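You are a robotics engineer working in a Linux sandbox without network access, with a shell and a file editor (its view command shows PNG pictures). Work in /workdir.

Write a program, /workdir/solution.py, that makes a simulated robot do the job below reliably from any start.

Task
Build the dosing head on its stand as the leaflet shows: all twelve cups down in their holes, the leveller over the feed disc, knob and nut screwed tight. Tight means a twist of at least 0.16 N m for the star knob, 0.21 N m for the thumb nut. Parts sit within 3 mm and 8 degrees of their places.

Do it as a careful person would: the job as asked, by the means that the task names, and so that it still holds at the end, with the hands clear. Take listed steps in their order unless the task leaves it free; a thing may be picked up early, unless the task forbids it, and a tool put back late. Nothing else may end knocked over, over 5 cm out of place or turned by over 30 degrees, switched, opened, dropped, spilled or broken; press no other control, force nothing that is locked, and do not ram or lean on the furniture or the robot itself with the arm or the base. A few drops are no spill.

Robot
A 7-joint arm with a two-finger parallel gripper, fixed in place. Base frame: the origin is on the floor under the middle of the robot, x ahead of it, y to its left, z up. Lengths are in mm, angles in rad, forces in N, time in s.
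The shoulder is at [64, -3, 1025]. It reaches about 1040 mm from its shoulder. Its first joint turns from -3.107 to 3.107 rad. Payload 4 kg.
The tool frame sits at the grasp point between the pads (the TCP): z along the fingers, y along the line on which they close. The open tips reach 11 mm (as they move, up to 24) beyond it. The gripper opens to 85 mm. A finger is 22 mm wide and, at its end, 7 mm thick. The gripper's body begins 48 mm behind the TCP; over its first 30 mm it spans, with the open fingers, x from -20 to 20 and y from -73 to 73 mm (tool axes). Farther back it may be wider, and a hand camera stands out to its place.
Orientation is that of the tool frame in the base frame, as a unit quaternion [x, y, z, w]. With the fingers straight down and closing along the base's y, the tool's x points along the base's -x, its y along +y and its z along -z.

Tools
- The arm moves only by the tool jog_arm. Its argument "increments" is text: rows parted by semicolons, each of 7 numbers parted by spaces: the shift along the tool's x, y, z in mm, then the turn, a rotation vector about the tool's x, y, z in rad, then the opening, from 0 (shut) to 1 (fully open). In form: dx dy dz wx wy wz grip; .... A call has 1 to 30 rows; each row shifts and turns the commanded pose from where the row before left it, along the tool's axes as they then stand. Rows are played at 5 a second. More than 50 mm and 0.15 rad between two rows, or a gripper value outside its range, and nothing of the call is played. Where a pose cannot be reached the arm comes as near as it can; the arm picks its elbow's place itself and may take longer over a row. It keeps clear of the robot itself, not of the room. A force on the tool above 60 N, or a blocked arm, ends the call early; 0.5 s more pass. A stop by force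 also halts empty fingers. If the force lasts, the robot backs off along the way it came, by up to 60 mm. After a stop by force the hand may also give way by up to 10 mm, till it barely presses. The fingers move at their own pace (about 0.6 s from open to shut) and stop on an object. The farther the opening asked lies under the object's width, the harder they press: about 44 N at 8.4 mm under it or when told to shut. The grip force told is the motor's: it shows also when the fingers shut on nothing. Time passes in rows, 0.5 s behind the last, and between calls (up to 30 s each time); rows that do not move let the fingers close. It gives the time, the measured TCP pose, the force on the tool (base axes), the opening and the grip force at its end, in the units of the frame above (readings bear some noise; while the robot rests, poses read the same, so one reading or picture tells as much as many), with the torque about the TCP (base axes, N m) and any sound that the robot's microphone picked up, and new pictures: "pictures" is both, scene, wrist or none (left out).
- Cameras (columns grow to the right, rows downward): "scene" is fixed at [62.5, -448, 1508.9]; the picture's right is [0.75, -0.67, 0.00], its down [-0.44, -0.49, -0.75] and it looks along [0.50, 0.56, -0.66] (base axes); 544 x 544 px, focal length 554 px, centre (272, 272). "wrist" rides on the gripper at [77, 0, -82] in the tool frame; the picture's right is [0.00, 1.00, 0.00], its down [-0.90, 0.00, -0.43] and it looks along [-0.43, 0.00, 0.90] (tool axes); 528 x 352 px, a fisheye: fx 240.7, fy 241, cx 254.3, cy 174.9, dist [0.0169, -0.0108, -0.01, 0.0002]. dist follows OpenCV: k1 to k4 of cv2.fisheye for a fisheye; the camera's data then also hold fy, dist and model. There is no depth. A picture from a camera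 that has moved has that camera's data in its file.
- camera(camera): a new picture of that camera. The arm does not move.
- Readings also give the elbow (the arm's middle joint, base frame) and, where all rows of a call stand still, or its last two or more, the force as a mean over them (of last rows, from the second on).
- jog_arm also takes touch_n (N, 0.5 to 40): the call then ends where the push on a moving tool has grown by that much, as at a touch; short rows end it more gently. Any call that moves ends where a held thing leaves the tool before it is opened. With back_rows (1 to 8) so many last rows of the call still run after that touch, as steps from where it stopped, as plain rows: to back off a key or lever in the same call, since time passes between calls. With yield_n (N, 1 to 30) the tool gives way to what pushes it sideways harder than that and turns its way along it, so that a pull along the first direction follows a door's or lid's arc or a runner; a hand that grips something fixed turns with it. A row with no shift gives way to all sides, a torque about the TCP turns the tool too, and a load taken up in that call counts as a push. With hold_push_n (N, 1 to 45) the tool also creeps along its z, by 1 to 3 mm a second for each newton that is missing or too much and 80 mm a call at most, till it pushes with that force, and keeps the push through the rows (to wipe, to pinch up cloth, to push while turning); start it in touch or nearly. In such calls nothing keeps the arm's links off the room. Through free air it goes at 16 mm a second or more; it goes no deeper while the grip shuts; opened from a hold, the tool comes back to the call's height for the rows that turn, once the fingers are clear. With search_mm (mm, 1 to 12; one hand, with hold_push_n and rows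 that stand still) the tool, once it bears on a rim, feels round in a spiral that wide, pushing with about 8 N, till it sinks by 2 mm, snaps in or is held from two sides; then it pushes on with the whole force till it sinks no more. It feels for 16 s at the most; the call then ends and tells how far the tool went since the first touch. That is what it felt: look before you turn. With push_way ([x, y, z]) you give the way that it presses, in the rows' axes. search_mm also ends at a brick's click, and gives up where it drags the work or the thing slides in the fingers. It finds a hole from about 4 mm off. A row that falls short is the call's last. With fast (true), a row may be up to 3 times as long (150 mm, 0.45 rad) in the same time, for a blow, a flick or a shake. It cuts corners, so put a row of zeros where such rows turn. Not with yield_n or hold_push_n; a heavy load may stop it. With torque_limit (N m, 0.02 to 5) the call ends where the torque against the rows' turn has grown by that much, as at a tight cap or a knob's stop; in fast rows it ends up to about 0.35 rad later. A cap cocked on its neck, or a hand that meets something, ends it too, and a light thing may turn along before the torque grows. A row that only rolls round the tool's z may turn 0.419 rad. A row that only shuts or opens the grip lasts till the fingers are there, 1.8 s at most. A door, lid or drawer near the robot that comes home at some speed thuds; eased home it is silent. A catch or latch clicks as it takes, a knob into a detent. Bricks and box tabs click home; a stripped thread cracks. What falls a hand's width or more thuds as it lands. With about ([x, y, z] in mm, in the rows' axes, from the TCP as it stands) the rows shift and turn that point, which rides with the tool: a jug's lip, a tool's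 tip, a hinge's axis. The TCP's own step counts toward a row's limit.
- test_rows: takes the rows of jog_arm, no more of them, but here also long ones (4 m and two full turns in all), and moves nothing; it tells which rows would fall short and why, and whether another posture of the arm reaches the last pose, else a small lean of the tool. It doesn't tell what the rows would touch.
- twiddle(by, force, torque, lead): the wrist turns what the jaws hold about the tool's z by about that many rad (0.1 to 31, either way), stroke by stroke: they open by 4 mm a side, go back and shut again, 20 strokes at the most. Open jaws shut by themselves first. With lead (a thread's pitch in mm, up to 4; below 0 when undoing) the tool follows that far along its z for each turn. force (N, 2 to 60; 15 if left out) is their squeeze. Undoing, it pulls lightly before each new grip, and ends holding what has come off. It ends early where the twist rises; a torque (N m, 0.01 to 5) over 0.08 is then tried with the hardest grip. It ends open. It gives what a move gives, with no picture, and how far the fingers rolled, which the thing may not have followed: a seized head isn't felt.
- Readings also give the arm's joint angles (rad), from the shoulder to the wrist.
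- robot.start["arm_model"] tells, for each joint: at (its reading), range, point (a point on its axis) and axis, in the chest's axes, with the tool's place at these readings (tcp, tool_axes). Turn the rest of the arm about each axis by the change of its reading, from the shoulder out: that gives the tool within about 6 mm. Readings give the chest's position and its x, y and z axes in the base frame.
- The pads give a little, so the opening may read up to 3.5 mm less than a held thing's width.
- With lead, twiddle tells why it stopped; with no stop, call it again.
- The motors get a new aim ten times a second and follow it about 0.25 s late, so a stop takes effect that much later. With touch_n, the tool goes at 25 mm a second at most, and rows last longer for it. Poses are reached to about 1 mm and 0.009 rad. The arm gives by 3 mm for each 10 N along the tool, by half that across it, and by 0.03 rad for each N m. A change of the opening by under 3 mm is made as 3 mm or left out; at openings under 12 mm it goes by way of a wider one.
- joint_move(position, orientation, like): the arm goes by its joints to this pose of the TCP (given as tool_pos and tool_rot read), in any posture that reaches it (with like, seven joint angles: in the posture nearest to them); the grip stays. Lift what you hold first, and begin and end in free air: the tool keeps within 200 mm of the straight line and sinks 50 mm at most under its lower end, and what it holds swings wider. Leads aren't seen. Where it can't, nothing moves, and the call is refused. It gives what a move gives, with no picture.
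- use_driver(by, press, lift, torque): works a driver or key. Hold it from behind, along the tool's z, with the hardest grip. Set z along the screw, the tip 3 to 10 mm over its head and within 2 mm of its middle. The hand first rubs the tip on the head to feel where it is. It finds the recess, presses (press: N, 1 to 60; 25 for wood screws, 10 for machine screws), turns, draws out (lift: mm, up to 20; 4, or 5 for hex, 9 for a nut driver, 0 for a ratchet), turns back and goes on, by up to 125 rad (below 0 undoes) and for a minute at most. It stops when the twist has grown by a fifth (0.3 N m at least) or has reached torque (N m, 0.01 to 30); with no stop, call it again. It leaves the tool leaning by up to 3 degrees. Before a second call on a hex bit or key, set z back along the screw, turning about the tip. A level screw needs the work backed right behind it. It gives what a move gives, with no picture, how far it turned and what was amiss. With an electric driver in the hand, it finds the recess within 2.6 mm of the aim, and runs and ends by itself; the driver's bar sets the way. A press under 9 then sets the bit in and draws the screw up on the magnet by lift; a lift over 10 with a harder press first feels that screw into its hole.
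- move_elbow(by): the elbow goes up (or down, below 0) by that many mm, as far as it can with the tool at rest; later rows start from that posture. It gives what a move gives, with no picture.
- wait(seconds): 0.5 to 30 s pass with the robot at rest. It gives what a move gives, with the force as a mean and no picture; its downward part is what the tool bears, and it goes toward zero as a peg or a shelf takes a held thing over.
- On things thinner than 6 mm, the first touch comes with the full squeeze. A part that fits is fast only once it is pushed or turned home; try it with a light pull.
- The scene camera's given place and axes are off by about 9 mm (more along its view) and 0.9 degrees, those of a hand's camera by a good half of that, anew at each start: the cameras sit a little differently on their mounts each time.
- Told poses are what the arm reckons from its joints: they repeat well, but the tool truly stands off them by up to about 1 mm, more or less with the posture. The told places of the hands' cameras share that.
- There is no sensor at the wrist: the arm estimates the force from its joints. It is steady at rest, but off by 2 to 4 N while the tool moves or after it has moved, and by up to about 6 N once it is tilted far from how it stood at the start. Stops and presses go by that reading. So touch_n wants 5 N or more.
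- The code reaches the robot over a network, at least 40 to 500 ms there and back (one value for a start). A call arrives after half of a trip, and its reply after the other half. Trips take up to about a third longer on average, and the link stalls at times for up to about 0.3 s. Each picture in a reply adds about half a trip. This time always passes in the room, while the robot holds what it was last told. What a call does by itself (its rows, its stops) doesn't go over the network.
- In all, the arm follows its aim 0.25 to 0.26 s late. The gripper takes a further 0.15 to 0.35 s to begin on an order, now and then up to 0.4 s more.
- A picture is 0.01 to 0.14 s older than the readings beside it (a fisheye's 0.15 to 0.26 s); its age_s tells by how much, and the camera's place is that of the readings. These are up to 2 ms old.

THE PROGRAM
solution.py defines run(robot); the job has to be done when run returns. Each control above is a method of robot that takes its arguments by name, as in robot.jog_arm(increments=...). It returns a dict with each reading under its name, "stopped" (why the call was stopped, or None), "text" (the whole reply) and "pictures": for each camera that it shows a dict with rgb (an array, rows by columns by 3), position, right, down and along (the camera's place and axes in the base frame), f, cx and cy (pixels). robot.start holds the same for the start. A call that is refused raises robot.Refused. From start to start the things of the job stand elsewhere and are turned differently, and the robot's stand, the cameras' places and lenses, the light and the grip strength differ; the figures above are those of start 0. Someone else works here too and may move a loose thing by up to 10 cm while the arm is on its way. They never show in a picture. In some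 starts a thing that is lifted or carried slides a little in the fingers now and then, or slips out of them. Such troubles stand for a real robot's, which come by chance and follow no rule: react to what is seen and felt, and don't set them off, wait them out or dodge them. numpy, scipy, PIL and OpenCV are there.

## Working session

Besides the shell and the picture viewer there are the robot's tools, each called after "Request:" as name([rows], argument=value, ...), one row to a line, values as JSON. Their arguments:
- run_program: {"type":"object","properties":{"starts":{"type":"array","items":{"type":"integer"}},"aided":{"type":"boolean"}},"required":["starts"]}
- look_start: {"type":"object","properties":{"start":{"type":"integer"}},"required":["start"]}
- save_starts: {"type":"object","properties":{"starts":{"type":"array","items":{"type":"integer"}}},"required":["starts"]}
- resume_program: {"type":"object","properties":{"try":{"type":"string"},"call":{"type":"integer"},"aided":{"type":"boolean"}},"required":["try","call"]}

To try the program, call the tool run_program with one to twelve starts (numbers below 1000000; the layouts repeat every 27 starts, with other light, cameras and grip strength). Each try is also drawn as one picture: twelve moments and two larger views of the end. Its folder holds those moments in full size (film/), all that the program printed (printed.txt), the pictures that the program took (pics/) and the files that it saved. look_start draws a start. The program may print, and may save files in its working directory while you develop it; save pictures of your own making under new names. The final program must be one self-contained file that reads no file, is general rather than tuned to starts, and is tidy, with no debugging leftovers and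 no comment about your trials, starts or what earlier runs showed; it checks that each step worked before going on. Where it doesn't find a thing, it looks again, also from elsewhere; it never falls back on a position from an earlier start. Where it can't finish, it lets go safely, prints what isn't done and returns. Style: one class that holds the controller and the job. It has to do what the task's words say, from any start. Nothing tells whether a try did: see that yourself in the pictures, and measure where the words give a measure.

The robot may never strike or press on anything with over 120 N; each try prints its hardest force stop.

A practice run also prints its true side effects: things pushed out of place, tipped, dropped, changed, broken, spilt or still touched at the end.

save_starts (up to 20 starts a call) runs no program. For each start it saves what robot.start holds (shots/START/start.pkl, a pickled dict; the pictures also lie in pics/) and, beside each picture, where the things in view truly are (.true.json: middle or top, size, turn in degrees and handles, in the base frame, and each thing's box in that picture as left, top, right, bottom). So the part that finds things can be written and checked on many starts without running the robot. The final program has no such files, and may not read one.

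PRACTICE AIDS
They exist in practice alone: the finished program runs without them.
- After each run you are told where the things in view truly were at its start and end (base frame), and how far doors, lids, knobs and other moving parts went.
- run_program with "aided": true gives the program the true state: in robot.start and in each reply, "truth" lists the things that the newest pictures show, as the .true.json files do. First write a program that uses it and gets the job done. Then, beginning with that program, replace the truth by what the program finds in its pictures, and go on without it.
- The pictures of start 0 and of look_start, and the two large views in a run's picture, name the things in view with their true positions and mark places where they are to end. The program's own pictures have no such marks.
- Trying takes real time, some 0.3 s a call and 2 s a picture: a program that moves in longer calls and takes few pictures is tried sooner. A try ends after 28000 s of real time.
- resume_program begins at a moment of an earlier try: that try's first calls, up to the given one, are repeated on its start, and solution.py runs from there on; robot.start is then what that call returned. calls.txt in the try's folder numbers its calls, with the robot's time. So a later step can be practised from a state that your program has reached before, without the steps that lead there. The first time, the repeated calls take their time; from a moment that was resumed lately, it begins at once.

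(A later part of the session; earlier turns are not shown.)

```bash
cd /workdir && cat src/d_vision.py dev/hook.py dev/build.sh dev/lib.py
```

```text
# ---------------------------------------------------------------- seeing

def tool_pose(reply):
    return frame(reply['tool_pos'], Rotation.from_quat(reply['tool_rot']).as_rotvec())


def make_view(reply, mount):
    """The wrist picture of a reply, ready for measuring. mount corrects the camera's told pose."""
    picture = reply['pictures']['wrist']
    axes = np.array([picture['right'], picture['down'], picture['along']], float).T
    view = SimpleNamespace(
        told=frame(picture['position'], Rotation.from_matrix(axes).as_rotvec()), tool=tool_pose(reply),
        opening=reply['grip_width'], focal=np.array([picture['f'], picture['fy']]),
        centre=np.array([picture['cx'], picture['cy']]), lens=[*picture['dist'][::-1], 1.0],
        image=cv2.GaussianBlur(picture['rgb'].astype(np.float32), (0, 0), 0.6))
    view.field = edge_field(view.image, 3.0)
    remount(view, mount)
    return view


def remount(view, mount):
    """Sets the camera's pose and marks the pixels that show the room rather than the hand."""
    view.camera = view.told @ mount
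    rows, columns = np.indices(view.image.shape[:2])
    view.clear = (np.hypot(columns - view.centre[0], rows - view.centre[1]) < 0.96 * view.focal[0]).astype(np.float32)
    hand = [apply(view.tool, block_surface(block, 12.0)) for block in hand_blocks(view.opening)[:11]]
    view.clear = cv2.erode(without(view, hand).clear, np.ones((5, 5), np.uint8), borderValue=0)
    view.level = np.median(view.image[view.clear > 0].mean(-1))


def without(view, bodies):
    """The view less the pixels that these convex bodies cover."""
    view = SimpleNamespace(**{**vars(view), 'clear': view.clear.copy()})
    for points in bodies:
        pixels = project(view, points)
        if np.linalg.norm(pixels - view.centre, axis=1).min() < 1.2 * view.focal[0]:
            cv2.fillConvexPoly(view.clear, cv2.convexHull(np.round(pixels).astype(np.int32)), 0)
    return view


def project(view, points, camera=None):
    camera = view.camera if camera is None else camera
    local = (points - camera[:3, 3]) @ camera[:3, :3]
    off_axis = np.hypot(local[..., 0], local[..., 1]) + 1e-9
    angle = np.arctan2(off_axis, local[..., 2])
    scale = angle * np.polyval(view.lens, np.minimum(angle, 1.1) ** 2) / off_axis
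    return local[..., :2] * scale[..., None] * view.focal + view.centre


def sample(image, pixels, method=cv2.INTER_LINEAR):
    flat = pixels.reshape(-1, pixels.shape[-2], 2).astype(np.float32)
    return cv2.remap(image, flat, None, method).reshape(pixels.shape[:-1] + image.shape[2:])


def edge_field(image, noise):
    """For each pixel, twice the angle of its edge's normal, as a vector that is 1 long on clear edges."""
    gx, gy = (cv2.Sobel(image, cv2.CV_32F, *order, scale=1 / 8) for order in ((1, 0), (0, 1)))
    xx, yy, xy = (gx * gx).sum(-1), (gy * gy).sum(-1), (gx * gy).sum(-1)
    return np.stack([xx - yy, 2 * xy], -1) / (xx + yy + noise ** 2)[..., None]


def doubled(tangents):
    """What edge_field shows on edges that run along these unit tangents."""
    x, y = tangents[..., 0], tangents[..., 1]
    return np.stack([y * y - x * x, -2 * x * y], -1)


def likeness(view, kind, rgb):
    """How well colours of this picture suit the kind, from 0 to 1."""
    red, blue, spread, darkest, brightest = kind.colour
    rgb = rgb + 8
    off = (np.log(rgb[..., 0] / rgb[..., 1]) - red) ** 2 + (np.log(rgb[..., 2] / rgb[..., 1]) - blue) ** 2
    light = rgb.mean(-1) / (view.level + 8)
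    off = off / spread ** 2 + (np.log(light / np.clip(light, darkest, brightest)) / 0.15) ** 2
    return np.exp(-0.5 * off)


def edge_pixels(view, edges, poses):
    """Pixels and unit tangents of a thing's edges, for one pose or a stack of them."""
    turned = np.swapaxes(poses[..., :3, :3], -1, -2)
    points = edges[:, :3] @ turned + poses[..., None, :3, 3]
    pixels = project(view, points)
    tangents = project(view, points + 0.1 * edges[:, 3:] @ turned) - pixels
    return pixels, tangents / (np.linalg.norm(tangents, axis=-1, keepdims=True) + 1e-12)


def support(views, kind, poses):
    """How well the pictures' edges bear out each of these poses, from about 0 to 1."""
    poses = np.array(poses).reshape(-1, 4, 4)
    total, count = np.zeros(len(poses)), np.zeros(len(poses))
    for view in views:
        edges = outline(kind, poses[len(poses) // 2], view.camera[:3, 3])
        pixels, tangents = edge_pixels(view, edges, poses)
        clear = sample(view.clear, pixels)
        total += ((sample(view.field, pixels) * doubled(tangents)).sum(-1) * clear).sum(1)
        count += np.maximum(clear.sum(1), 0.4 * len(edges))
    return total / count


def nudge(kind, pose, change):
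    """The pose shifted and turned in its own axes, about the middle of the thing's top face."""
    return pose @ frame(UP * kind.face + change[:3], change[3:6]) @ frame(-UP * kind.face)


def match_edges(view, kind, pose, reach):
    """Looks across each edge of the thing for the picture's edge: points, pixels, normals and weights."""
    edges = outline(kind, pose, view.camera[:3, 3])
    pixels, tangents = edge_pixels(view, edges, pose)
    normals = tangents[:, ::-1] * (1, -1)
    offsets = np.arange(-reach - 0.75, reach + 0.8, 0.25)
    across = pixels[:, None] + offsets[:, None] * normals[:, None]
    profile = sum(sample(view.image, across + side * tangents[:, None], cv2.INTER_CUBIC) for side in (-1, 0, 1)) / 3
    slope = np.linalg.norm(profile[:, 4:] - profile[:, :-4], axis=2)
    before, middle, after, offsets = slope[:, :-2], slope[:, 1:-1], slope[:, 2:], offsets[3:-3]
    merit = np.sqrt(middle) * (middle >= before) * (middle > after) * np.exp(-0.7 * (offsets / reach) ** 2)
    best = np.arange(len(edges)), merit.argmax(1)
    vertex = (before - after)[best] / np.minimum((before - 2 * middle + after)[best], -1e-6) / 8
    found = pixels + (offsets[best[1]] + vertex)[:, None] * normals
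    weights = np.clip((middle[best] - 3) / 15, 0, 1) * (merit[best] > 0) * (sample(view.clear, pixels) > 0.99)
    return edges[:, :3], found, normals, weights


def fit(views, kind, pose, spread, reaches=(3.5, 2.5, 1.5, 1.5), mount=None):
    """Fits a thing's edges to the pictures and returns its pose.

    spread tells how far the pose may be off along and about its own axes. Given a mount and six more
    numbers for it, the camera's mounting is fitted as well and returned with the pose.
    """
    with_mount = mount is not None
    spread = np.array(spread, float)
    free = np.flatnonzero(spread)
    change = np.zeros(len(spread))

    def errors(change, matches):
        placed = nudge(kind, pose, change)
        cameras = [view.told @ mount @ frame(change[6:9], change[9:]) if with_mount else None for view in views]
        return np.concatenate([((project(view, apply(placed, points), camera) - found) * normals).sum(1)
                               for view, camera, (points, found, normals, _) in zip(views, cameras, matches)])

    for reach in reaches:
        for view in views if with_mount else ():
            view.camera = view.told @ mount @ frame(change[6:9], change[9:])
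        matches = [match_edges(view, kind, nudge(kind, pose, change), reach) for view in views]
        trust = np.concatenate([match[3] for match in matches])
        error = errors(change, matches)
        slopes = np.stack([(errors(change + 0.01 * np.diag(spread)[i], matches) - error) / 0.01 for i in free], 1)
        step = np.zeros(len(free))
        for scale in (reach, reach / 2, reach / 4, reach / 4):
            weighted = slopes.T * trust / (1 + ((error + slopes @ step) / scale) ** 2)
            step = -np.linalg.solve(weighted @ slopes + np.eye(len(free)), weighted @ error + change[free] / spread[free])
        change[free] += step * spread[free]
    pose = nudge(kind, pose, change)
    return (pose, mount @ frame(change[6:9], change[9:])) if with_mount else pose


def best_of(views, kind, poses):
    return poses[int(np.argmax(support(views, kind, poses)))]


def overhead(views, kind, xs, ys, z):
    """The pictures laid on the level of the kind's face: mean edge field, colour likeness, and cover."""
    field, like = np.zeros((len(ys), len(xs), 2), np.float32), np.zeros((len(ys), len(xs)), np.float32)
    cover = np.zeros_like(like)
    for view in views:
        eye = view.camera[:3, 3]
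        span = 1.15 * (eye[2] - z)
        columns, rows = np.flatnonzero(abs(xs - eye[0]) < span), np.flatnonzero(abs(ys - eye[1]) < span)
        if min(len(columns), len(rows)) < 8:
            continue
        window = np.s_[rows[0]:rows[-1] + 1, columns[0]:columns[-1] + 1]
        x, y = np.meshgrid(xs[columns], ys[rows])
        pixels = project(view, np.stack([x, y, np.full_like(x, z)], -1))
        rgb = sample(view.image, pixels)
        weight = sample(view.clear, pixels) * np.maximum(0, 1 - ((x - eye[0]) ** 2 + (y - eye[1]) ** 2) / span ** 2)
        field[window] += edge_field(rgb, 4.0) * weight[..., None]
        like[window] += likeness(view, kind, rgb) * weight
        cover[window] += weight
    return field / (cover[..., None] + 0.03), like / (cover + 0.03), cover


def stamp(points, values, cell):
    """A kernel that takes the mean of values times the map, over these points round its middle."""
    half = int(abs(points[:, :2]).max() / cell) + 2
    kernel = np.zeros((2 * half + 1, 2 * half + 1), np.float32)
    index = np.round(points[:, :2] / cell).astype(int) + half
    np.add.at(kernel, (index[:, 1], index[:, 0]), values / len(points))
    return kernel


def candidates(views, kind, low, high, bench, limit, cell=1.5, turns=None):
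    """The likeliest upright poses of a kind between two corners of the bench, as (score, pose)."""
    xs, ys = (np.arange(a - kind.radius, b + kind.radius, cell) for a, b in zip(low, high))
    field, like, _ = overhead(views, kind, xs, ys, bench + kind.face)
    edges = kind.edges[kind.edges[:, 2] == kind.face]
    score, yaws = np.zeros_like(like), np.zeros_like(like)
    for yaw in np.arange(*(turns or (0, kind.period)), 4.0 / kind.radius) if kind.period else [0.0]:
        turn = upright((0, 0, 0), yaw)
        points, marks = apply(turn, edges[:, :3]), doubled(apply(turn, edges[:, 3:]))
        shape = sum(cv2.filter2D(field[..., i], -1, stamp(points, marks[:, i], cell)) for i in (0, 1))
        merit = shape * (0.25 + 0.75 * cv2.filter2D(like, -1, stamp(apply(turn, kind.patch), 1.0, cell)))
        yaws[merit > score] = yaw
        score = np.maximum(score, merit)
    rows, columns = np.nonzero((score == cv2.dilate(score, np.ones((15, 15), np.uint8))) & (score > 0.1))
    found = [(float(score[r, c]), upright((xs[c], ys[r], bench), yaws[r, c])) for r, c in zip(rows, columns)]
    return sorted(found, key=lambda item: -item[0])[:limit]


def calibrate(near, far, pose):
    """The stand's pose and the camera's mounting, from near views of the stand and farther ones."""
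    mounting = [5, 5, 10, 0.01, 0.01, 0.01]
    pose, mount = fit(near, BASE_DISC, pose, [10, 10, 0.3, 0, 0, 0] + mounting, (16, 10, 6, 3, 2), np.eye(4))
    pose = best_of(near, STAND, [upright(pose[:3, 3], yaw) for yaw in np.arange(0, TURN, 0.01)])
    for view in near + far:
        remount(view, mount)
    return fit(near + far, STAND, pose, [10, 10, 0.3, 0, 0, 0.05] + mounting, (2.5, 2, 1.5, 1.5), mount)


def detect(views, kinds, low, high, bench, cell=1.5):
    """The upright things of these kinds between two corners of the bench, the surest first."""
    found = [(score + (kind.radius > 70), kind, pose) for kind, count in kinds
             for score, pose in candidates(views, kind, low, high, bench, count + 5, cell) if score > 0.42]
    things, counts = [], {kind.name: count for kind, count in kinds}
    for score, kind, pose in sorted(found, key=lambda item: -item[0]):
        thing = make_thing(kind, pose)
        if counts[kind.name] and not any(overlap(thing, other) for other in things):
            counts[kind.name] -= 1
            near = sorted(views, key=lambda view: gap(view.camera, pose))[:5]
            thing.pose = fit(near, kind, pose, on_bench(kind), (2, 1.5, 1.5))
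            thing.score = score  #DEV
            things.append(thing)
    return things


def on_bench(kind, spread=2.0):
    """How a thing that stands upright may be off."""
    return [spread, spread, 0, 0, 0, 0.05 if kind.period else 0]


def overlap(one, other):
    return any(np.hypot(a[0] - b[0], a[1] - b[1]) < a[3] + b[3] - 5 for a in columns_of(one) for b in columns_of(other))


def shows(view, thing):
    """Whether the thing's top would lie plainly in this view."""
    points = apply(thing.pose, thing.kind.patch)
    steep = gap(view.camera, thing.pose) < 0.8 * (view.camera[2, 3] - points[0, 2])
    return steep and sample(view.clear, project(view, points)).mean() > 0.9



# ================= development hook (not part of the final program)
import pickle as _pk, time as _tm
np.set_printoptions(suppress=True, precision=2, linewidth=250)
_LOG = []
def log(*a):
    with open('log.txt', 'a') as f: print(*a, file=f)
def truth_of(job, kind, pose, view=None):
    c = apply(pose, UP * kind.height / 2 + ((-27, 0, 0) if kind is LEVELLER else (0, 0, 0)))
    T = [t for t in getattr(job.robot, 'truth', []) if kind.name in t['name']]
    if not T: return ''
    t = min(T, key=lambda t: np.linalg.norm(np.array(t['centre']) - c))
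    return 'true-believed %s tilt %s' % ((np.array(t['centre']) - c).round(1), t.get('tilt'))
class _Spy:
    def __init__(s, r): s._r = r; s.start = r.start; s.Refused = r.Refused; s.n = 0; s.pics = 0; s.truth = []
    def __getattr__(s, name):
        f = getattr(s._r, name)
        def call(**k):
            r = f(**k); s.n += 1
            d = {a: b for a, b in r.items() if a not in ('pictures', 'text')}
            if r.get('pictures'):
                s.pics += 1; s.truth = r.get('truth', [])
                d['pictures'] = {c: {a: b for a, b in p.items() if a != 'rgb'} for c, p in r['pictures'].items()}; d['pic'] = s.pics
                log('  [pic %d call %d]' % (s.pics, s.n))
            d['args'] = k; d['call'] = s.n; d['name'] = name
            with open('replies.pkl', 'ab') as g: _pk.dump(d, g)
            extra = [l for l in r['text'].split('\n') if l.split(':')[0] not in ('clock', 'tool_pos', 'tool_rot', 'ft_force', 'torque', 'grip_width', 'grasp_force', 'joint angles', 'elbow', 'chest position', 'chest axes', 'mean force', "joints allow a turn about the tool's z of", 'fingers rolled', 'strokes') and 'changed by as much' not in l and 'twist at' not in l]
            if extra: log('  ! call', s.n, r.get('clock'), r.get('tool_pos'), r.get('grip_width'), extra)
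            return r
        return call
def run(robot):
    t = _tm.process_time(); job = DosingHeadJob(_Spy(robot)); job.work(); log('END cpu', round(_tm.process_time() - t), 'left', len(job.steps))
#!/bin/bash
cd /workdir
if [ "$1" = final ]; then cat src/*.py | grep -v '#DEV' > solution.py; else cat src/*.py dev/hook.py > solution.py; fi
python3 -m py_compile solution.py && wc -l solution.py
import sys,glob,pickle,json,time
exec(''.join(open(f).read() for f in sorted(glob.glob('/workdir/src/*.py'))))
def V(f,mount=np.eye(4)):
    r=pickle.load(open(f,'rb')); v=make_view(r,mount); v.reply=r; v.name=f.split('/')[-1][:-4]; return v
def save(f,rgb): cv2.imwrite(f,np.ascontiguousarray(np.clip(rgb,0,255).astype(np.uint8)[:,:,::-1]))
def tile(ims,cols):
    ims=list(ims)
    while len(ims)%cols: ims.append(ims[0]*0)
    return np.vstack([np.hstack(ims[i:i+cols]) for i in range(0,len(ims),cols)])
def over(v,kind,pose,size=380,pad=10,txt=None):
    e=outline(kind,pose,v.camera[:3,3]); uv=project(v,apply(pose,e[:,:3])); m=(uv.min(0)+uv.max(0))/2; h=(uv.max(0)-uv.min(0)).max()/2+pad; sc=size/(2*h)
    im=cv2.warpAffine(np.clip(v.image,0,255).astype(np.uint8),np.array([[sc,0,size/2-m[0]*sc],[0,sc,size/2-m[1]*sc]]),(size,size),flags=cv2.INTER_CUBIC)
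    ok=sample(v.clear,uv)>.99
    for u,o in zip((uv-m)*sc+size/2,ok): cv2.circle(im,(int(u[0]*16),int(u[1]*16)),18,(255,0,255) if o else (0,255,255),-1,cv2.LINE_AA,4)
    cv2.putText(im,txt or getattr(v,'name',''),(4,16),0,.5,(255,255,0),1); return im
np.set_printoptions(suppress=True,precision=2,linewidth=220)
def log(*a): print(*a)
def truth_of(*a): return ''
def replies(d):
    L=[]; f=open(d+'/replies.pkl','rb')
    while True:
        try: L.append(pickle.load(f))
        except EOFError: return L
def P(d,n,mount=np.eye(4),L=None):
    r=[r for r in (L or replies(d)) if r.get('pic')==n][0]
    r['pictures']['wrist']['rgb']=cv2.imread(f'{d}/pics/{n:03d}_wrist.png')[:,:,::-1].copy(); v=make_view(r,mount); v.reply=r; v.name=str(n); return v
```

```bash
cd /workdir && sed -n 1,330p src/e_job.py
```

```text
# ---------------------------------------------------------------- the controller and the job

class DosingHeadJob:
    """Finds the parts with the wrist camera and fits them one by one. A setback raises RuntimeError."""

    MAP_REACH = 1200        # the height maps have a cell for each mm this far round the shoulder
    TRAVEL_HEIGHT = 136     # over the bench, clear of the stand
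    OPEN_BY = 14            # wider than a part, to go round it
    LET_GO_BY = 8
    TWIST = 0.45            # N m, for knob and nut
    THREAD_PITCH = 1.25

    def __init__(self, robot):
        self.robot = robot
        self.reply = robot.start
        self.aim, self.doubt = tool_pose(robot.start), 1.0
        self.opening = FULL_OPENING
        joints = np.array(robot.start['arm_model']['point'])
        self.shoulder = np.array(robot.start['chest position']) + (joints[0, 0], joints[0, 1], joints[1, 2])
        self.mount = np.eye(4)
        self.bench = BENCH_HEIGHT
        self.stand = self.leaflet = self.work_area = None
        self.loose, self.built = [], []
        self.held = None
        self.missed = {}
        self.centre_lines = []
        self.steps = list(STEPS)

    # ------------------------------------------------------------ moving

    @property
    def tool(self):
        return tool_pose(self.reply)

    def take(self, reply, aim=None, way=0.0):
        """Keeps a reply, and weighs its pose against the commanded one, from which the next rows count."""
        self.reply = reply
        if aim is None or reply['stopped']:
            self.aim, self.doubt = self.tool, 1.0
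            return
        doubt = self.doubt + 0.02 + (0.003 * way) ** 2
        off = np.linalg.inv(aim) @ self.tool
        gain = doubt / (doubt + 0.15) if np.linalg.norm(off[:3, 3]) < 3 else 1.0
        self.aim = aim @ frame(gain * off[:3, 3], gain * Rotation.from_matrix(off[:3, :3]).as_rotvec())
        self.doubt = doubt * (1 - gain)

    def follow(self, path, still=0, pictures='none', **options):
        """Takes the tool through these poses in straight lines. Returns False if it was stopped."""
        poses = [self.aim]
        for goal in path:
            start = poses[-1]
            step = np.linalg.inv(start) @ goal
            shift, turn = step[:3, 3], Rotation.from_matrix(step[:3, :3]).as_rotvec()
            count = int(max(np.linalg.norm(shift) / 45, np.linalg.norm(turn) / 0.135)) + 1
            poses += [start @ frame(shift * i / count, turn * i / count) for i in range(1, count + 1)]
        poses += [poses[-1]] * still
        for first in range(0, len(poses) - 1, 30):
            part = poses[first:first + 31]
            steps = [np.linalg.inv(a) @ b for a, b in zip(part, part[1:])]
            rows = [[*s[:3, 3], *Rotation.from_matrix(s[:3, :3]).as_rotvec(), self.opening / FULL_OPENING] for s in steps]
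            text = '; '.join(' '.join(f'{value:.5f}' for value in row) for row in rows)
            last = first + 31 >= len(poses)
            reply = self.robot.jog_arm(increments=text, pictures=pictures if last else 'none', **options)
            self.take(reply, part[-1], sum(np.linalg.norm(s[:3, 3]) for s in steps))
            self.check_grip()
            if reply['stopped']:
                return False
        return True

    def move(self, path, **options):
        """A move that has to arrive."""
        if not self.follow(path, **options) or np.linalg.norm(self.tool[:3, 3] - path[-1][:3, 3]) > 8:
            raise RuntimeError(f'the arm did not arrive ({self.reply["stopped"]})')

    def lower(self, goal, touch=7):
        """Goes down to the goal or to a touch. Returns how far above the goal the tool stays."""
        for _ in range(2):
            before = self.tool[2, 3]
            if self.follow([goal], touch_n=touch) or before - self.tool[2, 3] < 2 or self.tool[2, 3] - goal[2, 3] < 2.5:
                break
        return self.tool[2, 3] - goal[2, 3]

    def set_opening(self, opening, **options):
        self.opening = float(np.clip(opening, 0, FULL_OPENING))
        self.follow([], still=3, **options)

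    def check_grip(self):
        if self.held and self.reply['grip_width'] < self.held.grip.width - 8:
            kind, self.held = self.held.kind, None
            self.missed[kind.name] = self.tool[:3, 3]
            raise RuntimeError(f'the {kind.name} slipped out of the fingers')

    def look(self):
        self.follow([], still=2, pictures='wrist')
        return make_view(self.reply, self.mount)

    def cloud(self):
        """Points of the hand and of what it holds, in the tool frame."""
        if not self.held:
            return hand_cloud(max(self.opening, self.reply['grip_width']))
        return np.vstack([hand_cloud(self.held.grip.width), apply(self.held.pose, body_points(self.held.kind))])

    def aloft(self, tools, cloud):
        """Tool poses raised until the whole cloud is at travelling height."""
        tools = np.array(tools)
        lowest = (tools[..., 2, :3] @ cloud.T).min(-1) + tools[..., 2, 3]
        tools[..., 2, 3] += np.maximum(0, self.bench + self.TRAVEL_HEIGHT - lowest)
        return tools

    def rise(self):
        goal = self.aloft(self.aim, self.cloud())
        if goal[2, 3] > self.aim[2, 3] + 3:
            self.move([goal])

    def route(self, goal, cloud, inward, easing):
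        """Poses from here to the goal. Midway the wrist is drawn inward and the lean is eased."""
        ends = np.array([self.aim, goal])
        wrists = wrist_of(ends) - self.shoulder
        bearings, headings = np.arctan2(wrists[:, 1], wrists[:, 0]), heading_of(ends)
        tilts = [Rotation.from_matrix((np.linalg.inv(attitude(h, 0)) @ end)[:3, :3]).as_rotvec()
                 for h, end in zip(headings, ends)]
        rolls = np.array([self.reply['joint angles'][6], 0.0])
        headings = bearings + rolls + wrap(headings - bearings - rolls)
        turning = np.hypot(headings[1] - headings[0], np.linalg.norm(tilts[1] - tilts[0]))
        count = int(max(np.linalg.norm(wrists[1] - wrists[0]) / 38, turning / 0.11)) + 1
        nearest = min(380, *np.linalg.norm(wrists[:, :2], axis=1))
        path = []
        for share in np.arange(1, count + 1) / count:
            blend, middle = np.array([1 - share, share]), np.sin(np.pi * share)
            wrist = blend @ wrists
            radius = np.linalg.norm(wrist[:2])
            wrist[:2] *= max(nearest, radius - inward * middle) / radius
            tool = attitude(blend @ headings, 0) @ frame(turn=blend @ tilts * (1 - easing * middle))
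            path.append(shifted(tool, self.shoulder + wrist + HAND_LENGTH * tool[:3, 2]))
        return self.aloft(path, cloud)

    def travel(self, goal):
        """Rises, and goes at travelling height to the goal or to the pose over it."""
        self.rise()
        cloud, relief = self.cloud(), self.relief(12)
        routes = []
        for inward, easing in grid((0, 50, 110, 190), (0, 0.6)):
            path = self.route(self.aloft(goal, cloud), cloud, inward, easing)
            intrusion = max(0, 5 - self.headroom(relief, path, cloud).min())
            routes.append((1000 * intrusion + strain(self.shoulder, path).mean() + inward / 100 + easing, path))
        cost, path = min(routes, key=lambda item: item[0])
        if cost > 5000:
            raise RuntimeError('there is no clear way for the hand')
        self.move(path)

    # ------------------------------------------------------------ the map of the bench

    def relief(self, margin, but=None):
        """A height map of all that is known to stand on the bench, each thing widened by the margin."""
        heights = np.full((2 * self.MAP_REACH,) * 2, self.bench, np.float32)
        corner = self.shoulder[:2] - self.MAP_REACH

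        def slab(pose, x0, x1, half_width, top):
            corners = [(x0 - margin, half_width + margin, 0), (x1 + margin, half_width + margin, 0)]
            corners = np.array(corners + [(x, -y, 0) for x, y, _ in corners[::-1]])
            cv2.fillConvexPoly(heights, np.round(apply(pose, corners)[:, :2] - corner).astype(np.int32), self.bench + top)

        if self.stand:
            slab(self.stand.pose, PLATE[1][0], *PLATE[0], 14)
        things = [t for t in [self.stand] + self.built + self.loose if t and t is not but]
        columns = [column for thing in things for column in columns_of(thing)]
        if but:
            columns += [c for c, own in zip(columns_of(but), but.kind.bulk) if own[3] < but.kind.height]
        for x, y, inner, outer, top in sorted(columns, key=lambda column: column[4]):
            centre = tuple(int(round(c)) for c in (x, y) - corner)
            radius, band = ((inner + outer) / 2, int(outer - inner + 2 * margin)) if inner else (outer + margin, -1)
            cv2.circle(heights, centre, int(round(radius)), float(top), band)
        if self.leaflet is not None:
            for share in np.arange(0.03, 1.0, 0.03):
                slab(self.leaflet, (share - 0.03) * LEAFLET_DEPTH, LEAFLET_DEPTH + 60, LEAFLET_WIDTH / 2 + 8,
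                     share * LEAFLET_HEIGHT)
        return heights

    def headroom(self, relief, tools, cloud):
        """For each tool pose, how far each point of the cloud is above the relief."""
        points = cloud @ np.swapaxes(tools[..., :3, :3], -1, -2) + tools[..., None, :3, 3]
        cells = np.clip(points[..., :2] - self.shoulder[:2] + self.MAP_REACH + 0.5, 0, len(relief) - 1).astype(int)
        return points[..., 2] - relief[cells[..., 1], cells[..., 0]]

    def bench_only(self, view):
        """The view less the stand, what is built on it, and the leaflet."""
        bodies = [apply(self.stand.pose, np.array([(x, y, 10.0) for x, y in PLATE]))]
        for thing in [self.stand] + self.built:
            bodies += [np.vstack([circle(outer, z, (x, y, 0))[:, :3] for z in (thing.pose[2, 3], top)])
                       for x, y, _, outer, top in columns_of(thing)]
        if self.leaflet is not None:
            for up, along in grid(range(8), range(12)):
                share, y = (grid((up, up + 1), (along, along + 1)) / (8, 12)).T
                bodies.append(apply(self.leaflet, np.stack(
                    [share * LEAFLET_DEPTH, (y - 0.5) * LEAFLET_WIDTH, share * LEAFLET_HEIGHT], 1)))
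        return without(view, bodies)

    def update_map(self, views, middle, reach, cell=1.5):
        """Brings the list of loose things up to date within reach of a point."""
        views = [self.bench_only(view) for view in views]
        wanted = [(kind, sum(step.kind is kind for step in self.steps)) for kind, _ in COUNTS]
        seen = detect(views, [w for w in wanted if w[1]], middle[:2] - reach, middle[:2] + reach, self.bench, cell)
        log('seen', [(t.kind.name, t.pose[:2, 3].round(1).tolist(), round(t.score, 2)) for t in seen])  #DEV
        for thing in list(self.loose):
            same = [s for s in seen if s.kind is thing.kind and gap(s.pose, thing.pose) < 10]
            if same:
                seen = [s for s in seen if s is not same[0]]
                if any(shows(view, thing) for view in views) or gap(thing.pose, frame(middle)) < 10:
                    thing.pose = same[0].pose
            elif abs(thing.pose[:2, 3] - middle[:2]).max() < reach and any(shows(view, thing) for view in views):
                self.forget(thing)
        self.loose += [s for s in seen if not any(overlap(s, thing) for thing in self.loose)]

    def forget(self, thing):
        log('forget', thing.kind.name, thing.pose[:2, 3].round())  #DEV
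        self.loose = [other for other in self.loose if other is not thing]
        self.missed[thing.kind.name] = thing.pose[:3, 3]

    def bearing(self, point):
        return np.arctan2(point[1] - self.shoulder[1], point[0] - self.shoulder[0])

    def eye_at(self, point, heading, lean):
        """The tool pose that puts the camera at this point."""
        camera = np.linalg.inv(tool_pose(self.robot.start)) @ frame(self.robot.start['pictures']['wrist']['position'])
        return shifted(attitude(heading, lean) @ frame(-camera[:3, 3]), point)

    def look_from(self, tool):
        self.travel(tool)
        return self.look()

    def sweep(self, shift=0.0):
        """Pictures of all the bench within reach, from two arcs round the robot."""
        self.opening = FULL_OPENING
        arcs = [(450, 320, 0.1, np.arange(1.2, -0.9, -0.4)), (690, 330, 0.4, np.arange(-0.65, 1.2, 0.35))]
        tools = [self.eye_at(self.shoulder * (1, 1, 0) + radius * unit(bearing) + UP * (self.bench + height), bearing, lean)
                 for radius, height, lean, bearings in arcs for bearing in bearings + shift]
        relief = self.relief(15)
        return [self.look_from(tool) for tool in tools if self.headroom(relief, tool, self.cloud()).min() > 10]

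    def survey(self):
        """Finds the stand, the leaflet and the parts, and measures the camera's mounting on the way."""
        middle = self.shoulder + (480, 150, 0)
        views = []
        for shift in (0.0, 0.18):
            views += self.sweep(shift)
            found = candidates(views, BASE_DISC, middle[:2] - 700, middle[:2] + 700, self.bench, 1, cell=3.0)
            log('stand', found)  #DEV
            if found and found[0][0] > 0.35:
                break
        else:
            raise RuntimeError('the stand was not found')
        rough = found[0][1]
        bearing = self.bearing(rough[:3, 3])
        near = []
        for turn, lean, aside, height in ((0, 0.44, 0, 270), (1.5, 0, 80, 260), (2.4, 0, 50, 260), (-1.5, 0, 80, 260)):
            point = rough[:3, 3] + aside * unit(bearing + turn) + UP * height
            near.append(self.look_from(self.eye_at(point, bearing + turn, lean)))
        pose, self.mount = calibrate(near, [view for view in views if gap(view.camera, rough) < 350], rough)
        views += near
        for view in views:
            remount(view, self.mount)
        log('calibrated', pose[:3, 3], yaw_of(pose), self.mount[:3, 3], support(near, STAND, pose))  #DEV
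        if support(near, STAND, pose)[0] < 0.4:
            raise RuntimeError('the stand could not be measured')
        self.stand, self.bench = make_thing(STAND, pose), pose[2, 3]
        behind = pose[:2, 3] + 170 * unit(bearing)[:2]
        found = candidates(views, LEAFLET_FOOT, behind - 200, behind + 200, self.bench, 1, 3.0, (bearing - 1, bearing + 1))
        log('leaflet', [(s, p[:2, 3], np.degrees(yaw_of(p))) for s, p in found])  #DEV
        self.leaflet = found[0][1] if found and found[0][0] > 0.3 else None
        self.update_map(views, middle, 700, cell=2.0)
        self.work_area = cv2.convexHull(np.array([t.pose[:2, 3] for t in self.loose + [self.stand]], np.float32))

    def vantage(self, point, turn=0.0):
        """An easy tool pose from which the camera has this point well in view."""
        bearing, cloud = self.bearing(point), hand_cloud(FULL_OPENING)
        choices = grid(np.arange(-2.2, 2.3, 0.2), np.arange(0, 0.8, 0.1), (0, 50, 100, 150))
        tools = np.array([self.eye_at(point + (100 - 200 * lean) * unit(bearing + h) - back * unit(bearing) + UP * 280,
                                      bearing + h, lean) for h, lean, back in choices])
        tools = self.aloft(tools, cloud)
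        costs = strain(self.shoulder, tools) + 2 * abs(choices[:, 0] - turn) + choices[:, 2] / 30
        costs += 1000 * (self.headroom(self.relief(15), tools, cloud[::3]).min(-1) < 10)
        return tools[costs.argmin()]

    def find(self, kind):
        """The part of this kind to take next. Where none is known, looks round its last place, then everywhere."""
        middle = self.shoulder + (480, 150, 0)
        for attempt in range(5):
            known = [thing for thing in self.loose if thing.kind is kind]
            if known:
                return max(known, key=lambda thing: gap(thing.pose, frame(self.shoulder)))
            self.opening = FULL_OPENING
            if attempt < 2 and kind.name in self.missed:
                spot = np.array([*self.missed[kind.name][:2], self.bench])
                turns = (0.0, 1.6) if attempt == 0 else (-1.6, 0.8)
                self.update_map([self.look_from(self.vantage(spot, turn)) for turn in turns], spot, 220)
            elif 2 <= attempt < 4:
                self.update_map(self.sweep(0.18 * (attempt - 2)), middle, 700, cell=2.0)
        raise RuntimeError(f'no {kind.name} was found')

    # ------------------------------------------------------------ choosing how to hold

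    def latest(self, kind):
        return [thing for thing in self.built if thing.kind is kind][-1]

    def homes(self, step):
        """The poses at which the step's part may end."""
        stand = self.stand.pose
        if step.place == 'spindle':
            yaw = yaw_of(stand)
            if step.kind is FEED_DISC:
                yaw += 0.7 * wrap(yaw_of(self.latest(CUP_DISC).pose) - yaw, TURN / 6)
            return [upright(stand[:3, 3] + UP * step.foot, yaw)]
        if step.place == 'post':
            axis = apply(stand, np.array([POST_OFFSET, 0, 0])) if step.kind is SLEEVE else self.latest(SLEEVE).pose[:3, 3]
            return [upright((*axis[:2], self.bench + step.foot), yaw_of(stand))]
        centres = apply(self.latest(step.place).pose, HOLE_PITCH * unit(SIXTHS + TURN / 12))
        poses = [upright((x, y, self.bench + step.foot)) for x, y, _ in centres]
        return [p for p in poses if not any(t.kind is step.kind and gap(t.pose, p) < 15 for t in self.built)]

    def free_spots(self, thing):
        """Poses on the bench, in easy reach and with room around, where a part can be set down."""
        taken = self.relief(0, but=thing if thing and thing.kind.radius < 70 else None) > self.bench + 1
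        room = cv2.distanceTransform((~taken).astype(np.uint8), cv2.DIST_L2, 5)
        spots = []
        for radius, bearing in grid(range(400, 660, 15), np.arange(-0.9, 1.4, 0.03)):
            point = self.shoulder * (1, 1, 0) + radius * unit(bearing) + UP * self.bench
            column, row = (point[:2] - self.shoulder[:2] + self.MAP_REACH).astype(int)
            inside = cv2.pointPolygonTest(self.work_area, (point[0], point[1]), True) + 20
            space = min(room[row, column] - 8, inside + 15) - thing.kind.radius
```

```bash
cd /workdir && sed -n 331,660p src/e_job.py
```

```text
            if inside > 0 and space > 0:
                spots.append((min(space, 70) - abs(radius - 540) / 8, upright(point)))
        chosen = []
        for _, pose in sorted(spots, key=lambda item: -item[0]):
            if len(chosen) < 3 and all(gap(pose, other) > 50 for other in chosen):
                chosen.append(pose)
        return chosen

    def judge(self, tools, opening, reliefs, lift, drop=0.0):
        """Costs of going straight down to these tool poses, and how far above each the hand has to stop."""
        cloud = hand_cloud(opening)
        raised = tools.copy()
        raised[:, 2, 3] += lift
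        costs = np.maximum(strain(self.shoulder, tools), strain(self.shoulder, raised))
        short = np.full(len(tools), 100.0)
        easy = np.flatnonzero(costs < 100)
        short[easy] = np.maximum(0, 1.5 - self.headroom(reliefs[0], tools[easy], cloud).min(-1, initial=100))
        costs += 0.25 * short + 100 * (short > drop)
        easy = np.flatnonzero(costs < 100)
        sight = np.linspace((62, 0, -62), (15, 0, 12), 12)
        for relief in reliefs[1:]:
            room = self.headroom(relief, tools[easy], np.vstack([cloud] + [sight] * 4)) + short[easy, None]
            costs[easy] += np.minimum(np.clip(1 - room, 0, 8).sum(-1) / 30, 5)
        return costs, short

    def reliefs(self, but=None):
        return [self.relief(margin, but) for margin in (2.5, 6, 12)]

    def lift_to(self, pose):
        return self.bench + self.TRAVEL_HEIGHT - pose[2, 3]

    def plan_grasp(self, thing, goals, drop=0.0, plumb=False, any_yaw=False):
        """The best grip and tool pose (in the part's frame) that suit both the part's place and one of the goals."""
        kind, reliefs = thing.kind, self.reliefs(thing)
        best, plan = 100.0, None
        for grip, lean in itertools.product(kind.grips, [0.0] if plumb else np.arange(0, 0.85, 0.1)):
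            cost = 2.0 * (lean > 0) + 2.0 * lean + grip.width / 10
            if cost > best:
                continue
            headings = np.array(grip.headings or np.arange(48) * TURN / 48)
            hands = np.array([grasp(grip, heading, lean) for heading in headings])
            opening = min(grip.width + self.OPEN_BY, FULL_OPENING)
            picks = self.judge(thing.pose @ hands, opening, reliefs, self.lift_to(thing.pose))[0]
            if cost + picks.min() > best:
                continue
            turns = np.arange(24) * TURN / 24 if any_yaw and grip.headings else [0.0]
            puts = np.min([self.judge(goal @ upright((0, 0, 0), turn) @ hands, min(grip.width + self.LET_GO_BY, FULL_OPENING),
                                      reliefs, self.lift_to(goal), drop)[0] for goal in goals for turn in turns], axis=0)
            keyed = (TURN if grip.headings else 0 if any_yaw else kind.period)
            alike = abs(wrap(headings[:, None] - headings, keyed)) < 0.01 if keyed else True
            costs = cost + picks + np.where(alike, puts, np.inf).min(-1)
            if costs.min() < best:
                best, plan = costs.min(), SimpleNamespace(grip=grip, hand=hands[costs.argmin()])
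        log('plan', kind.name, round(best, 1), plan and (round(lean_of(plan.hand), 2), plan.grip.width))  #DEV
        return plan

    def plan_release(self, goals, drop=0.0, any_yaw=False):
        """The best goal for the held part, turned as suits the hand, and how far above it to let go."""
        period = 0 if any_yaw else self.held.kind.period
        turns = np.arange(0, TURN - 0.01, period or TURN / 48)
        poses = np.array([goal @ upright((0, 0, 0), turn) for goal in goals for turn in turns])
        opening = min(self.held.grip.width + self.LET_GO_BY, FULL_OPENING)
        costs, short = self.judge(poses @ np.linalg.inv(self.held.pose), opening, self.reliefs(),
                                  self.lift_to(goals[0]), drop + 2)
        best = costs.argmin()
        log('release', poses[best][:3, 3].round(1), round(costs[best], 1), round(short[best], 1))  #DEV
        if costs[best] >= 100:
            raise RuntimeError(f'the {self.held.kind.name} cannot be put down as it is held')
        return poses[best], short[best]

    # ------------------------------------------------------------ taking and putting

    def pick(self, thing, plan):
        """Takes a thing from the bench. Returns False if it, or what stands round it, is not as expected."""
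        kind = thing.kind
        self.opening = min(plan.grip.width + self.OPEN_BY, FULL_OPENING)
        tool = thing.pose @ plan.hand
        view = self.look_from(tool)
        before = thing.pose
        self.update_map([view], thing.pose[:3, 3], 150)
        if not any(other is thing for other in self.loose):
            return False
        turn = yaw_of(thing.pose) - yaw_of(before)
        thing.pose = upright(thing.pose[:3, 3], yaw_of(before) + (wrap(turn, kind.period) if kind.period else 0))
        tool = thing.pose @ plan.hand
        if self.judge(tool[None], self.opening, [self.relief(1.5, thing)], self.lift_to(thing.pose))[0][0] >= 100:
            return False
        if self.lower(shifted(tool, UP * (kind.height - plan.grip.tips + 14))) > 3:
            raise RuntimeError(f'the hand met something above the {kind.name}')
        view = self.look()
        shifts = grid(np.arange(-3, 3.1, 0.75), np.arange(-3, 3.1, 0.75), [0])
        pose = fit([view], kind, best_of([view], kind, [shifted(thing.pose, s) for s in shifts]), on_bench(kind, 1.0))
        log('close', (pose - thing.pose)[:2, 3], support([view], kind, pose))  #DEV
        if support([view], kind, pose)[0] < 0.3:
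            self.forget(thing)
            return False
        thing.pose = pose
        tool = pose @ plan.hand
        self.move([shifted(tool, UP * (self.aim[2, 3] - tool[2, 3] - 4))])
        if self.lower(tool) > 3.5:
            raise RuntimeError(f'the fingers met something beside the {kind.name}')
        self.set_opening(0, pictures='wrist')
        if not -7 < self.reply['grip_width'] - plan.grip.width < 3:
            self.set_opening(plan.grip.width + self.OPEN_BY)
            self.forget(thing)
            return False
        self.loose = [other for other in self.loose if other is not thing]
        self.held = SimpleNamespace(kind=kind, grip=plan.grip, pose=self.measure_grasp(thing, plan.grip))
        return True

    def measure_grasp(self, thing, grip):
        """The pose in the tool frame of a thing just gripped. It is midway between the pads."""
        view, kind = make_view(self.reply, self.mount), thing.kind
        to_tool, point = np.linalg.inv(view.tool), np.array([grip.x, 0, grip.tips])

        def centred(pose, line):
            return shifted(pose, view.tool[:3, 1] * (line - apply(to_tool @ pose, point)[1]))

        pose = fit([view], kind, centred(thing.pose, np.median(self.centre_lines or [0])), on_bench(kind, 0.6))
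        self.centre_lines.append(apply(to_tool @ pose, point)[1])
        log('grasp', apply(to_tool @ thing.pose, point), apply(to_tool @ pose, point), support([view], kind, pose), self.reply['grip_width'])  #DEV
        return to_tool @ (pose if kind.period else centred(pose, np.median(self.centre_lines[-5:])))

    def check_hold(self, view):
        """Measures the held part afresh if it has moved in the fingers. Returns whether it has."""
        kind, pose = self.held.kind, view.tool @ self.held.pose
        pivot = view.tool @ frame((0, 0, fingertip(self.held.grip.width) - 6))
        moves = grid(np.arange(-4, 4.1), np.arange(-12, 3.1), np.arange(-0.3, 0.31, 0.06))
        ahead = unit(heading_of(view.tool))
        tilted = {tilt: pivot @ frame(turn=(0, tilt, 0)) @ np.linalg.inv(pivot) @ pose for tilt in set(moves[:, 2])}
        moved = best_of([view], kind, [shifted(tilted[tilt], x * ahead + z * UP) for x, z, tilt in moves])
        moved = fit([view], kind, moved, [1, 1, 1, 0.03, 0.03, 0.03 if kind.period else 0])
        old, new = support([view], kind, pose)[0], support([view], kind, moved)[0]
        log('hold', round(old, 2), round(new, 2), (moved - pose)[:3, 3], moved[:2, 2], truth_of(self, kind, pose))  #DEV
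        if new < old + 0.2:
            return False
        self.held.pose = np.linalg.inv(view.tool) @ moved
        return True

    def tool_for(self, pose, above=0.0):
        """The tool pose that has the held part at this pose, or that far above it."""
        return shifted(pose, UP * above) @ np.linalg.inv(self.held.pose)

    def let_go(self):
        width, self.held = self.reply['grip_width'], None
        self.set_opening(width + self.LET_GO_BY + 1)

    def set_down(self):
        """Stands the held part on a free spot of the bench."""
        thing = make_thing(self.held.kind, self.tool @ self.held.pose)
        spots = self.free_spots(thing)
        if not spots:
            raise RuntimeError(f'there is no room for the {thing.kind.name}')
        pose = self.plan_release(spots, any_yaw=True)[0]
        self.travel(self.tool_for(pose))
        if self.check_hold(self.look()):
            self.travel(self.tool_for(pose))
        if self.lower(self.tool_for(pose, -1.0), touch=6) > 6:
            raise RuntimeError(f'the {thing.kind.name} met something above the bench')
        thing.pose = pose
        self.let_go()
        self.loose.append(thing)

    def acquire(self, step):
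        """Gets the step's part into the hand, held so that it can be fitted. Awkward ones are first set down nearer."""
        for _ in range(10):
            thing = self.find(step.kind)
            plan = self.plan_grasp(thing, self.homes(step), step.drop, step.plumb)
            if plan and self.pick(thing, plan):
                return
            if not plan:
                spots = self.free_spots(thing)
                plan = self.plan_grasp(thing, spots, any_yaw=True) if spots else None
                if not plan:
                    raise RuntimeError(f'the {step.kind.name} cannot be gripped where it stands')
                if self.pick(thing, plan):
                    self.set_down()
        raise RuntimeError(f'the {step.kind.name} could not be taken')

    # ------------------------------------------------------------ fitting

    def measure_disc(self, view, kind):
        """Fits a disc on the spindle, with the cups that it carries, to a picture."""
        disc = self.latest(kind)
        cups = [t for t in self.built if t.kind is (WIDE_CUP if kind is CUP_DISC else NARROW_CUP)]
        edges = kind.edges[kind.edges[:, 2] >= kind.face]
        for cup in cups:
            inside = np.linalg.inv(disc.pose) @ cup.pose
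            top = cup.kind.edges[cup.kind.edges[:, 2] == cup.kind.face]
            edges = edges[np.linalg.norm(edges[:, :2] - inside[:2, 3], axis=1) > cup.kind.radius + 1]
            edges = np.vstack([edges, top + (*inside[:3, 3], 0, 0, 0)])
        if self.held:
            view = without(view, [apply(view.tool @ self.held.pose, 1.05 * body_points(self.held.kind))])
        model = SimpleNamespace(**{**vars(kind), 'edges': edges})
        pose = fit([view], model, disc.pose, [1, 1, 0, 0, 0, 0.03], (4, 2.5, 1.5, 1.5))
        log('disc', pose[:2, 3], np.degrees(yaw_of(pose)), support([view], model, pose))  #DEV
        if support([view], model, pose)[0] > 0.35:
            for thing in cups:
                thing.pose = pose @ np.linalg.inv(disc.pose) @ thing.pose
            disc.pose = pose

    def feel_in(self, step, pose, above):
        """Gets a part that bears on a rim to go in, by small shifts and turns. Returns its pose as it then lies."""
        stuck = self.tool[2, 3]
        turns = [(0, 0, a) for a in (0.03, -0.03, 0.06, -0.06)] if step.kind in (CUP_DISC, FEED_DISC, LEVELLER) else []
        shifts = [(r * np.cos(a), r * np.sin(a), 0) for r, n in ((1.1, 6), (2.2, 10), (3.3, 14))
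                  for a in np.arange(n) * TURN / n]
        if lean_of(self.tool) < 0.06 and step.kind.radius < 70:
            self.follow([], still=3, hold_push_n=9, search_mm=4)
            log('search', (self.tool @ self.held.pose - pose)[:3, 3], self.reply['stopped'])  #DEV
            if self.tool[2, 3] < stuck - 3:
                return upright((*(self.tool @ self.held.pose)[:2, 3], pose[2, 3]), yaw_of(pose))
        self.move([shifted(self.aim, UP * 3)])
        self.check_hold(self.look())
        height = (self.tool @ self.held.pose)[2, 3] - pose[2, 3]
        for x, y, turn in [(0, 0, 0)] + turns + shifts:
            trial = upright(pose[:3, 3] + (x, y, 0), yaw_of(pose) + turn)
            self.move([shifted(self.aim, UP * (self.tool_for(trial, height) - self.aim)[2, 3]), self.tool_for(trial, height)])
            self.follow([self.tool_for(trial, max(height - 8, above))], touch_n=7)
            if self.tool[2, 3] < self.tool_for(trial, max(height - 6, above + 1.5))[2, 3]:
                log('probe', x, y, turn)  #DEV
                return trial
        raise RuntimeError(f'the {step.kind.name} does not go in')

    def insert(self, step):
        """Carries the held part to its place and lowers it in. Returns its pose when home."""
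        ahead = step.entry - step.foot
        for _ in range(3):
            pose, above = self.plan_release(self.homes(step), step.drop)
            self.travel(self.tool_for(pose))
            self.lower(self.tool_for(pose, ahead + 12))
            view = self.look()
            if not self.check_hold(view):
                break
        if step.place not in ('spindle', 'post'):
            self.measure_disc(view, step.place)
            hole = min(self.homes(step), key=lambda home: gap(home, pose))
            pose = upright(hole[:3, 3], yaw_of(pose))
        for height in (6, 3.5):
            self.move([self.tool_for(pose, ahead + height)])
        log('entry', (self.tool @ self.held.pose - pose)[:3, 3], truth_of(self, step.kind, view.tool @ self.held.pose, view))  #DEV
        threaded = step.kind in (KNOB, NUT)
        slack = ahead - 4 if threaded else above + 2.5
        for _ in range(3):
            left = self.lower(self.tool_for(pose, above)) + above
            if left > slack and left < ahead - 3:
                left = self.lower(self.tool_for(pose, above), touch=13) + above
            log('lowered', round(left, 1), round(above, 1))  #DEV
            if left < slack:
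                return pose
            pose = self.feel_in(step, pose, above)
        raise RuntimeError(f'the {step.kind.name} does not go home')

    def tighten(self):
        """Screws the held part down until the twist rises, and once more to be sure."""
        kind, self.held = self.held.kind, None
        stops = 0
        for _ in range(10):
            self.take(self.robot.twiddle(by=25, force=15, torque=self.TWIST, lead=self.THREAD_PITCH))
            self.opening = min(self.reply['grip_width'], FULL_OPENING)
            stops = stops + 1 if 'twist' in (self.reply['stopped'] or '') else 0
            log('twiddle', self.reply['tool_pos'], self.reply.get('fingers rolled'), self.reply['stopped'])  #DEV
            if stops == 2:
                return
        raise RuntimeError(f'the {kind.name} does not come tight')

    def standing_proud(self, view, thing):
        """How far a fitted part is above its place, going by its top face; None if it does not show."""
        kind = thing.kind
        model = SimpleNamespace(**{**vars(kind), 'edges': kind.edges[kind.edges[:, 2] >= kind.face], 'walls': []})
        moves = grid((-1, 0, 1), (-1, 0, 1), np.arange(-6, 30.1), np.arange(0, kind.period, 0.1) if kind is KNOB else [0])
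        poses = [shifted(thing.pose @ upright((0, 0, 0), move[3]), move[:3]) for move in moves]
        scores = support([view], model, poses) - 0.03 * abs(moves[:, :2]).sum(1)
        best = scores.argmax()
        log('proud', kind.name, moves[best], scores[best], scores[abs(moves[:, 2]) < 2].max())  #DEV
        if scores[best] < 0.3:
            return None
        return 0.0 if scores[abs(moves[:, 2]) < 2.5].max() > scores[best] - 0.08 else moves[best, 2]

    def install(self, step):
        if not self.held:
            self.acquire(step)
        thing = make_thing(step.kind, self.insert(step))
        if step.kind in (KNOB, NUT):
            self.tighten()
        else:
            self.let_go()
        self.built.append(thing)
        self.steps.pop(0)
        self.rise()
        view = self.look()
        self.standing_proud(view, thing)
        if step.kind in (CUP_DISC, FEED_DISC):
            self.measure_disc(view, step.kind)
        if step.kind is SLEEVE:
            model = SimpleNamespace(**{**vars(SLEEVE), 'edges': SLEEVE.edges[SLEEVE.edges[:, 2] > 0]})
            pose = fit([view], model, thing.pose, on_bench(SLEEVE, 1.0))
            log('sleeve', thing.pose[:2, 3], pose[:2, 3])  #DEV
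            thing.pose = pose

    def work(self):
        try:
            self.survey()
            setbacks = 0
            while self.steps:
                left = len(self.steps)
                log('STEP', self.steps[0].kind.name, self.reply['clock'])  #DEV
                try:
                    self.install(self.steps[0])
                except RuntimeError as setback:
                    print(f'Setback: {setback}.')
                    log('SETBACK', setback)  #DEV
                    setbacks = setbacks + 1 if len(self.steps) == left else 0
                    if setbacks > 2:
                        raise
                else:
                    setbacks = 0
            print('The dosing head is built.')
        except (RuntimeError, self.robot.Refused) as trouble:
            print(f'Stopped: {trouble}. Not done: {", ".join(step.kind.name for step in self.steps)}.')


def run(robot):
    DosingHeadJob(robot).work()
```

```bash
cd /workdir && dev/build.sh
```

```text
1238 solution.py
```

Request:
run_program(starts=[0], aided=true)

```text
start 0: the program ran to its end; ended at 841 s after 440 calls; force stops 0; side effects: none; picture: runs/013_start0/film.png
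truly, at the start (base frame, mm): thrust bush middle [459.0, 93.0, 748.0], turned 13.0 degrees; cup disc middle [686.0, 387.0, 753.0], turned 22.0 degrees; wide cup middle [429.0, 151.0, 754.0], turned 83.0 degrees; wide cup middle [448.0, 378.0, 754.0], turned -81.0 degrees; wide cup middle [545.0, 397.0, 754.0], turned -6.0 degrees; wide cup middle [401.0, 312.0, 754.0], turned 8.0 degrees; wide cup middle [563.0, 585.0, 754.0], turned 171.0 degrees; wide cup middle [521.0, 662.0, 754.0], turned 146.0 degrees; dose spacer middle [439.0, 466.0, 746.0], turned -22.0 degrees; feed disc middle [676.0, -32.0, 752.0], turned -110.0 degrees; narrow cup middle [530.0, 317.0, 763.0], turned -65.0 degrees; narrow cup middle [541.0, 91.0, 763.0], turned -105.0 degrees; narrow cup middle [570.0, -261.0, 763.0], turned -167.0 degrees; narrow cup middle [619.0, -196.0, 763.0], turned -84.0 degrees; narrow cup middle [800.0, -170.0, 763.0], turned 66.0 degrees; narrow cup middle [430.0, -112.0, 763.0], turned 152.0 degrees
truly, at the end (base frame, mm): cup disc middle [665.0, 210.0, 787.0], turned 30.0 degrees; wide cup middle [691.0, 254.0, 773.0], turned -68.0 degrees; wide cup middle [638.0, 166.0, 773.0], turned 70.0 degrees; wide cup middle [691.0, 165.0, 773.0], turned 34.0 degrees; wide cup middle [639.0, 255.0, 773.0], turned 75.0 degrees; wide cup middle [613.0, 209.0, 773.0], turned 50.0 degrees; feed disc middle [665.0, 210.0, 824.0], turned -88.0 degrees; narrow cup middle [692.0, 165.0, 799.0], turned -116.0 degrees; narrow cup middle [638.0, 254.0, 799.0], turned -127.0 degrees; narrow cup middle [613.0, 209.0, 800.0], turned -79.0 degrees; narrow cup middle [639.0, 165.0, 800.0], turned -11.0 degrees; narrow cup middle [717.0, 211.0, 799.0], turned 88.0 degrees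; narrow cup middle [691.0, 255.0, 799.0], turned -137.0 degrees; post sleeve middle [548.0, -169.0, 753.0], turned 44.0 degrees; leaf leveller middle [505.0, -86.0, 750.0], turned -57.0 degrees; star knob middle [708.0, 245.0, 837.0], turned -95.0 degrees
Setback: the star knob does not come tight.
Setback: no star knob was found.
Setback: no star knob was found.
Stopped: no star knob was found. Not done: star knob, post sleeve, leveller, thumb nut.
```

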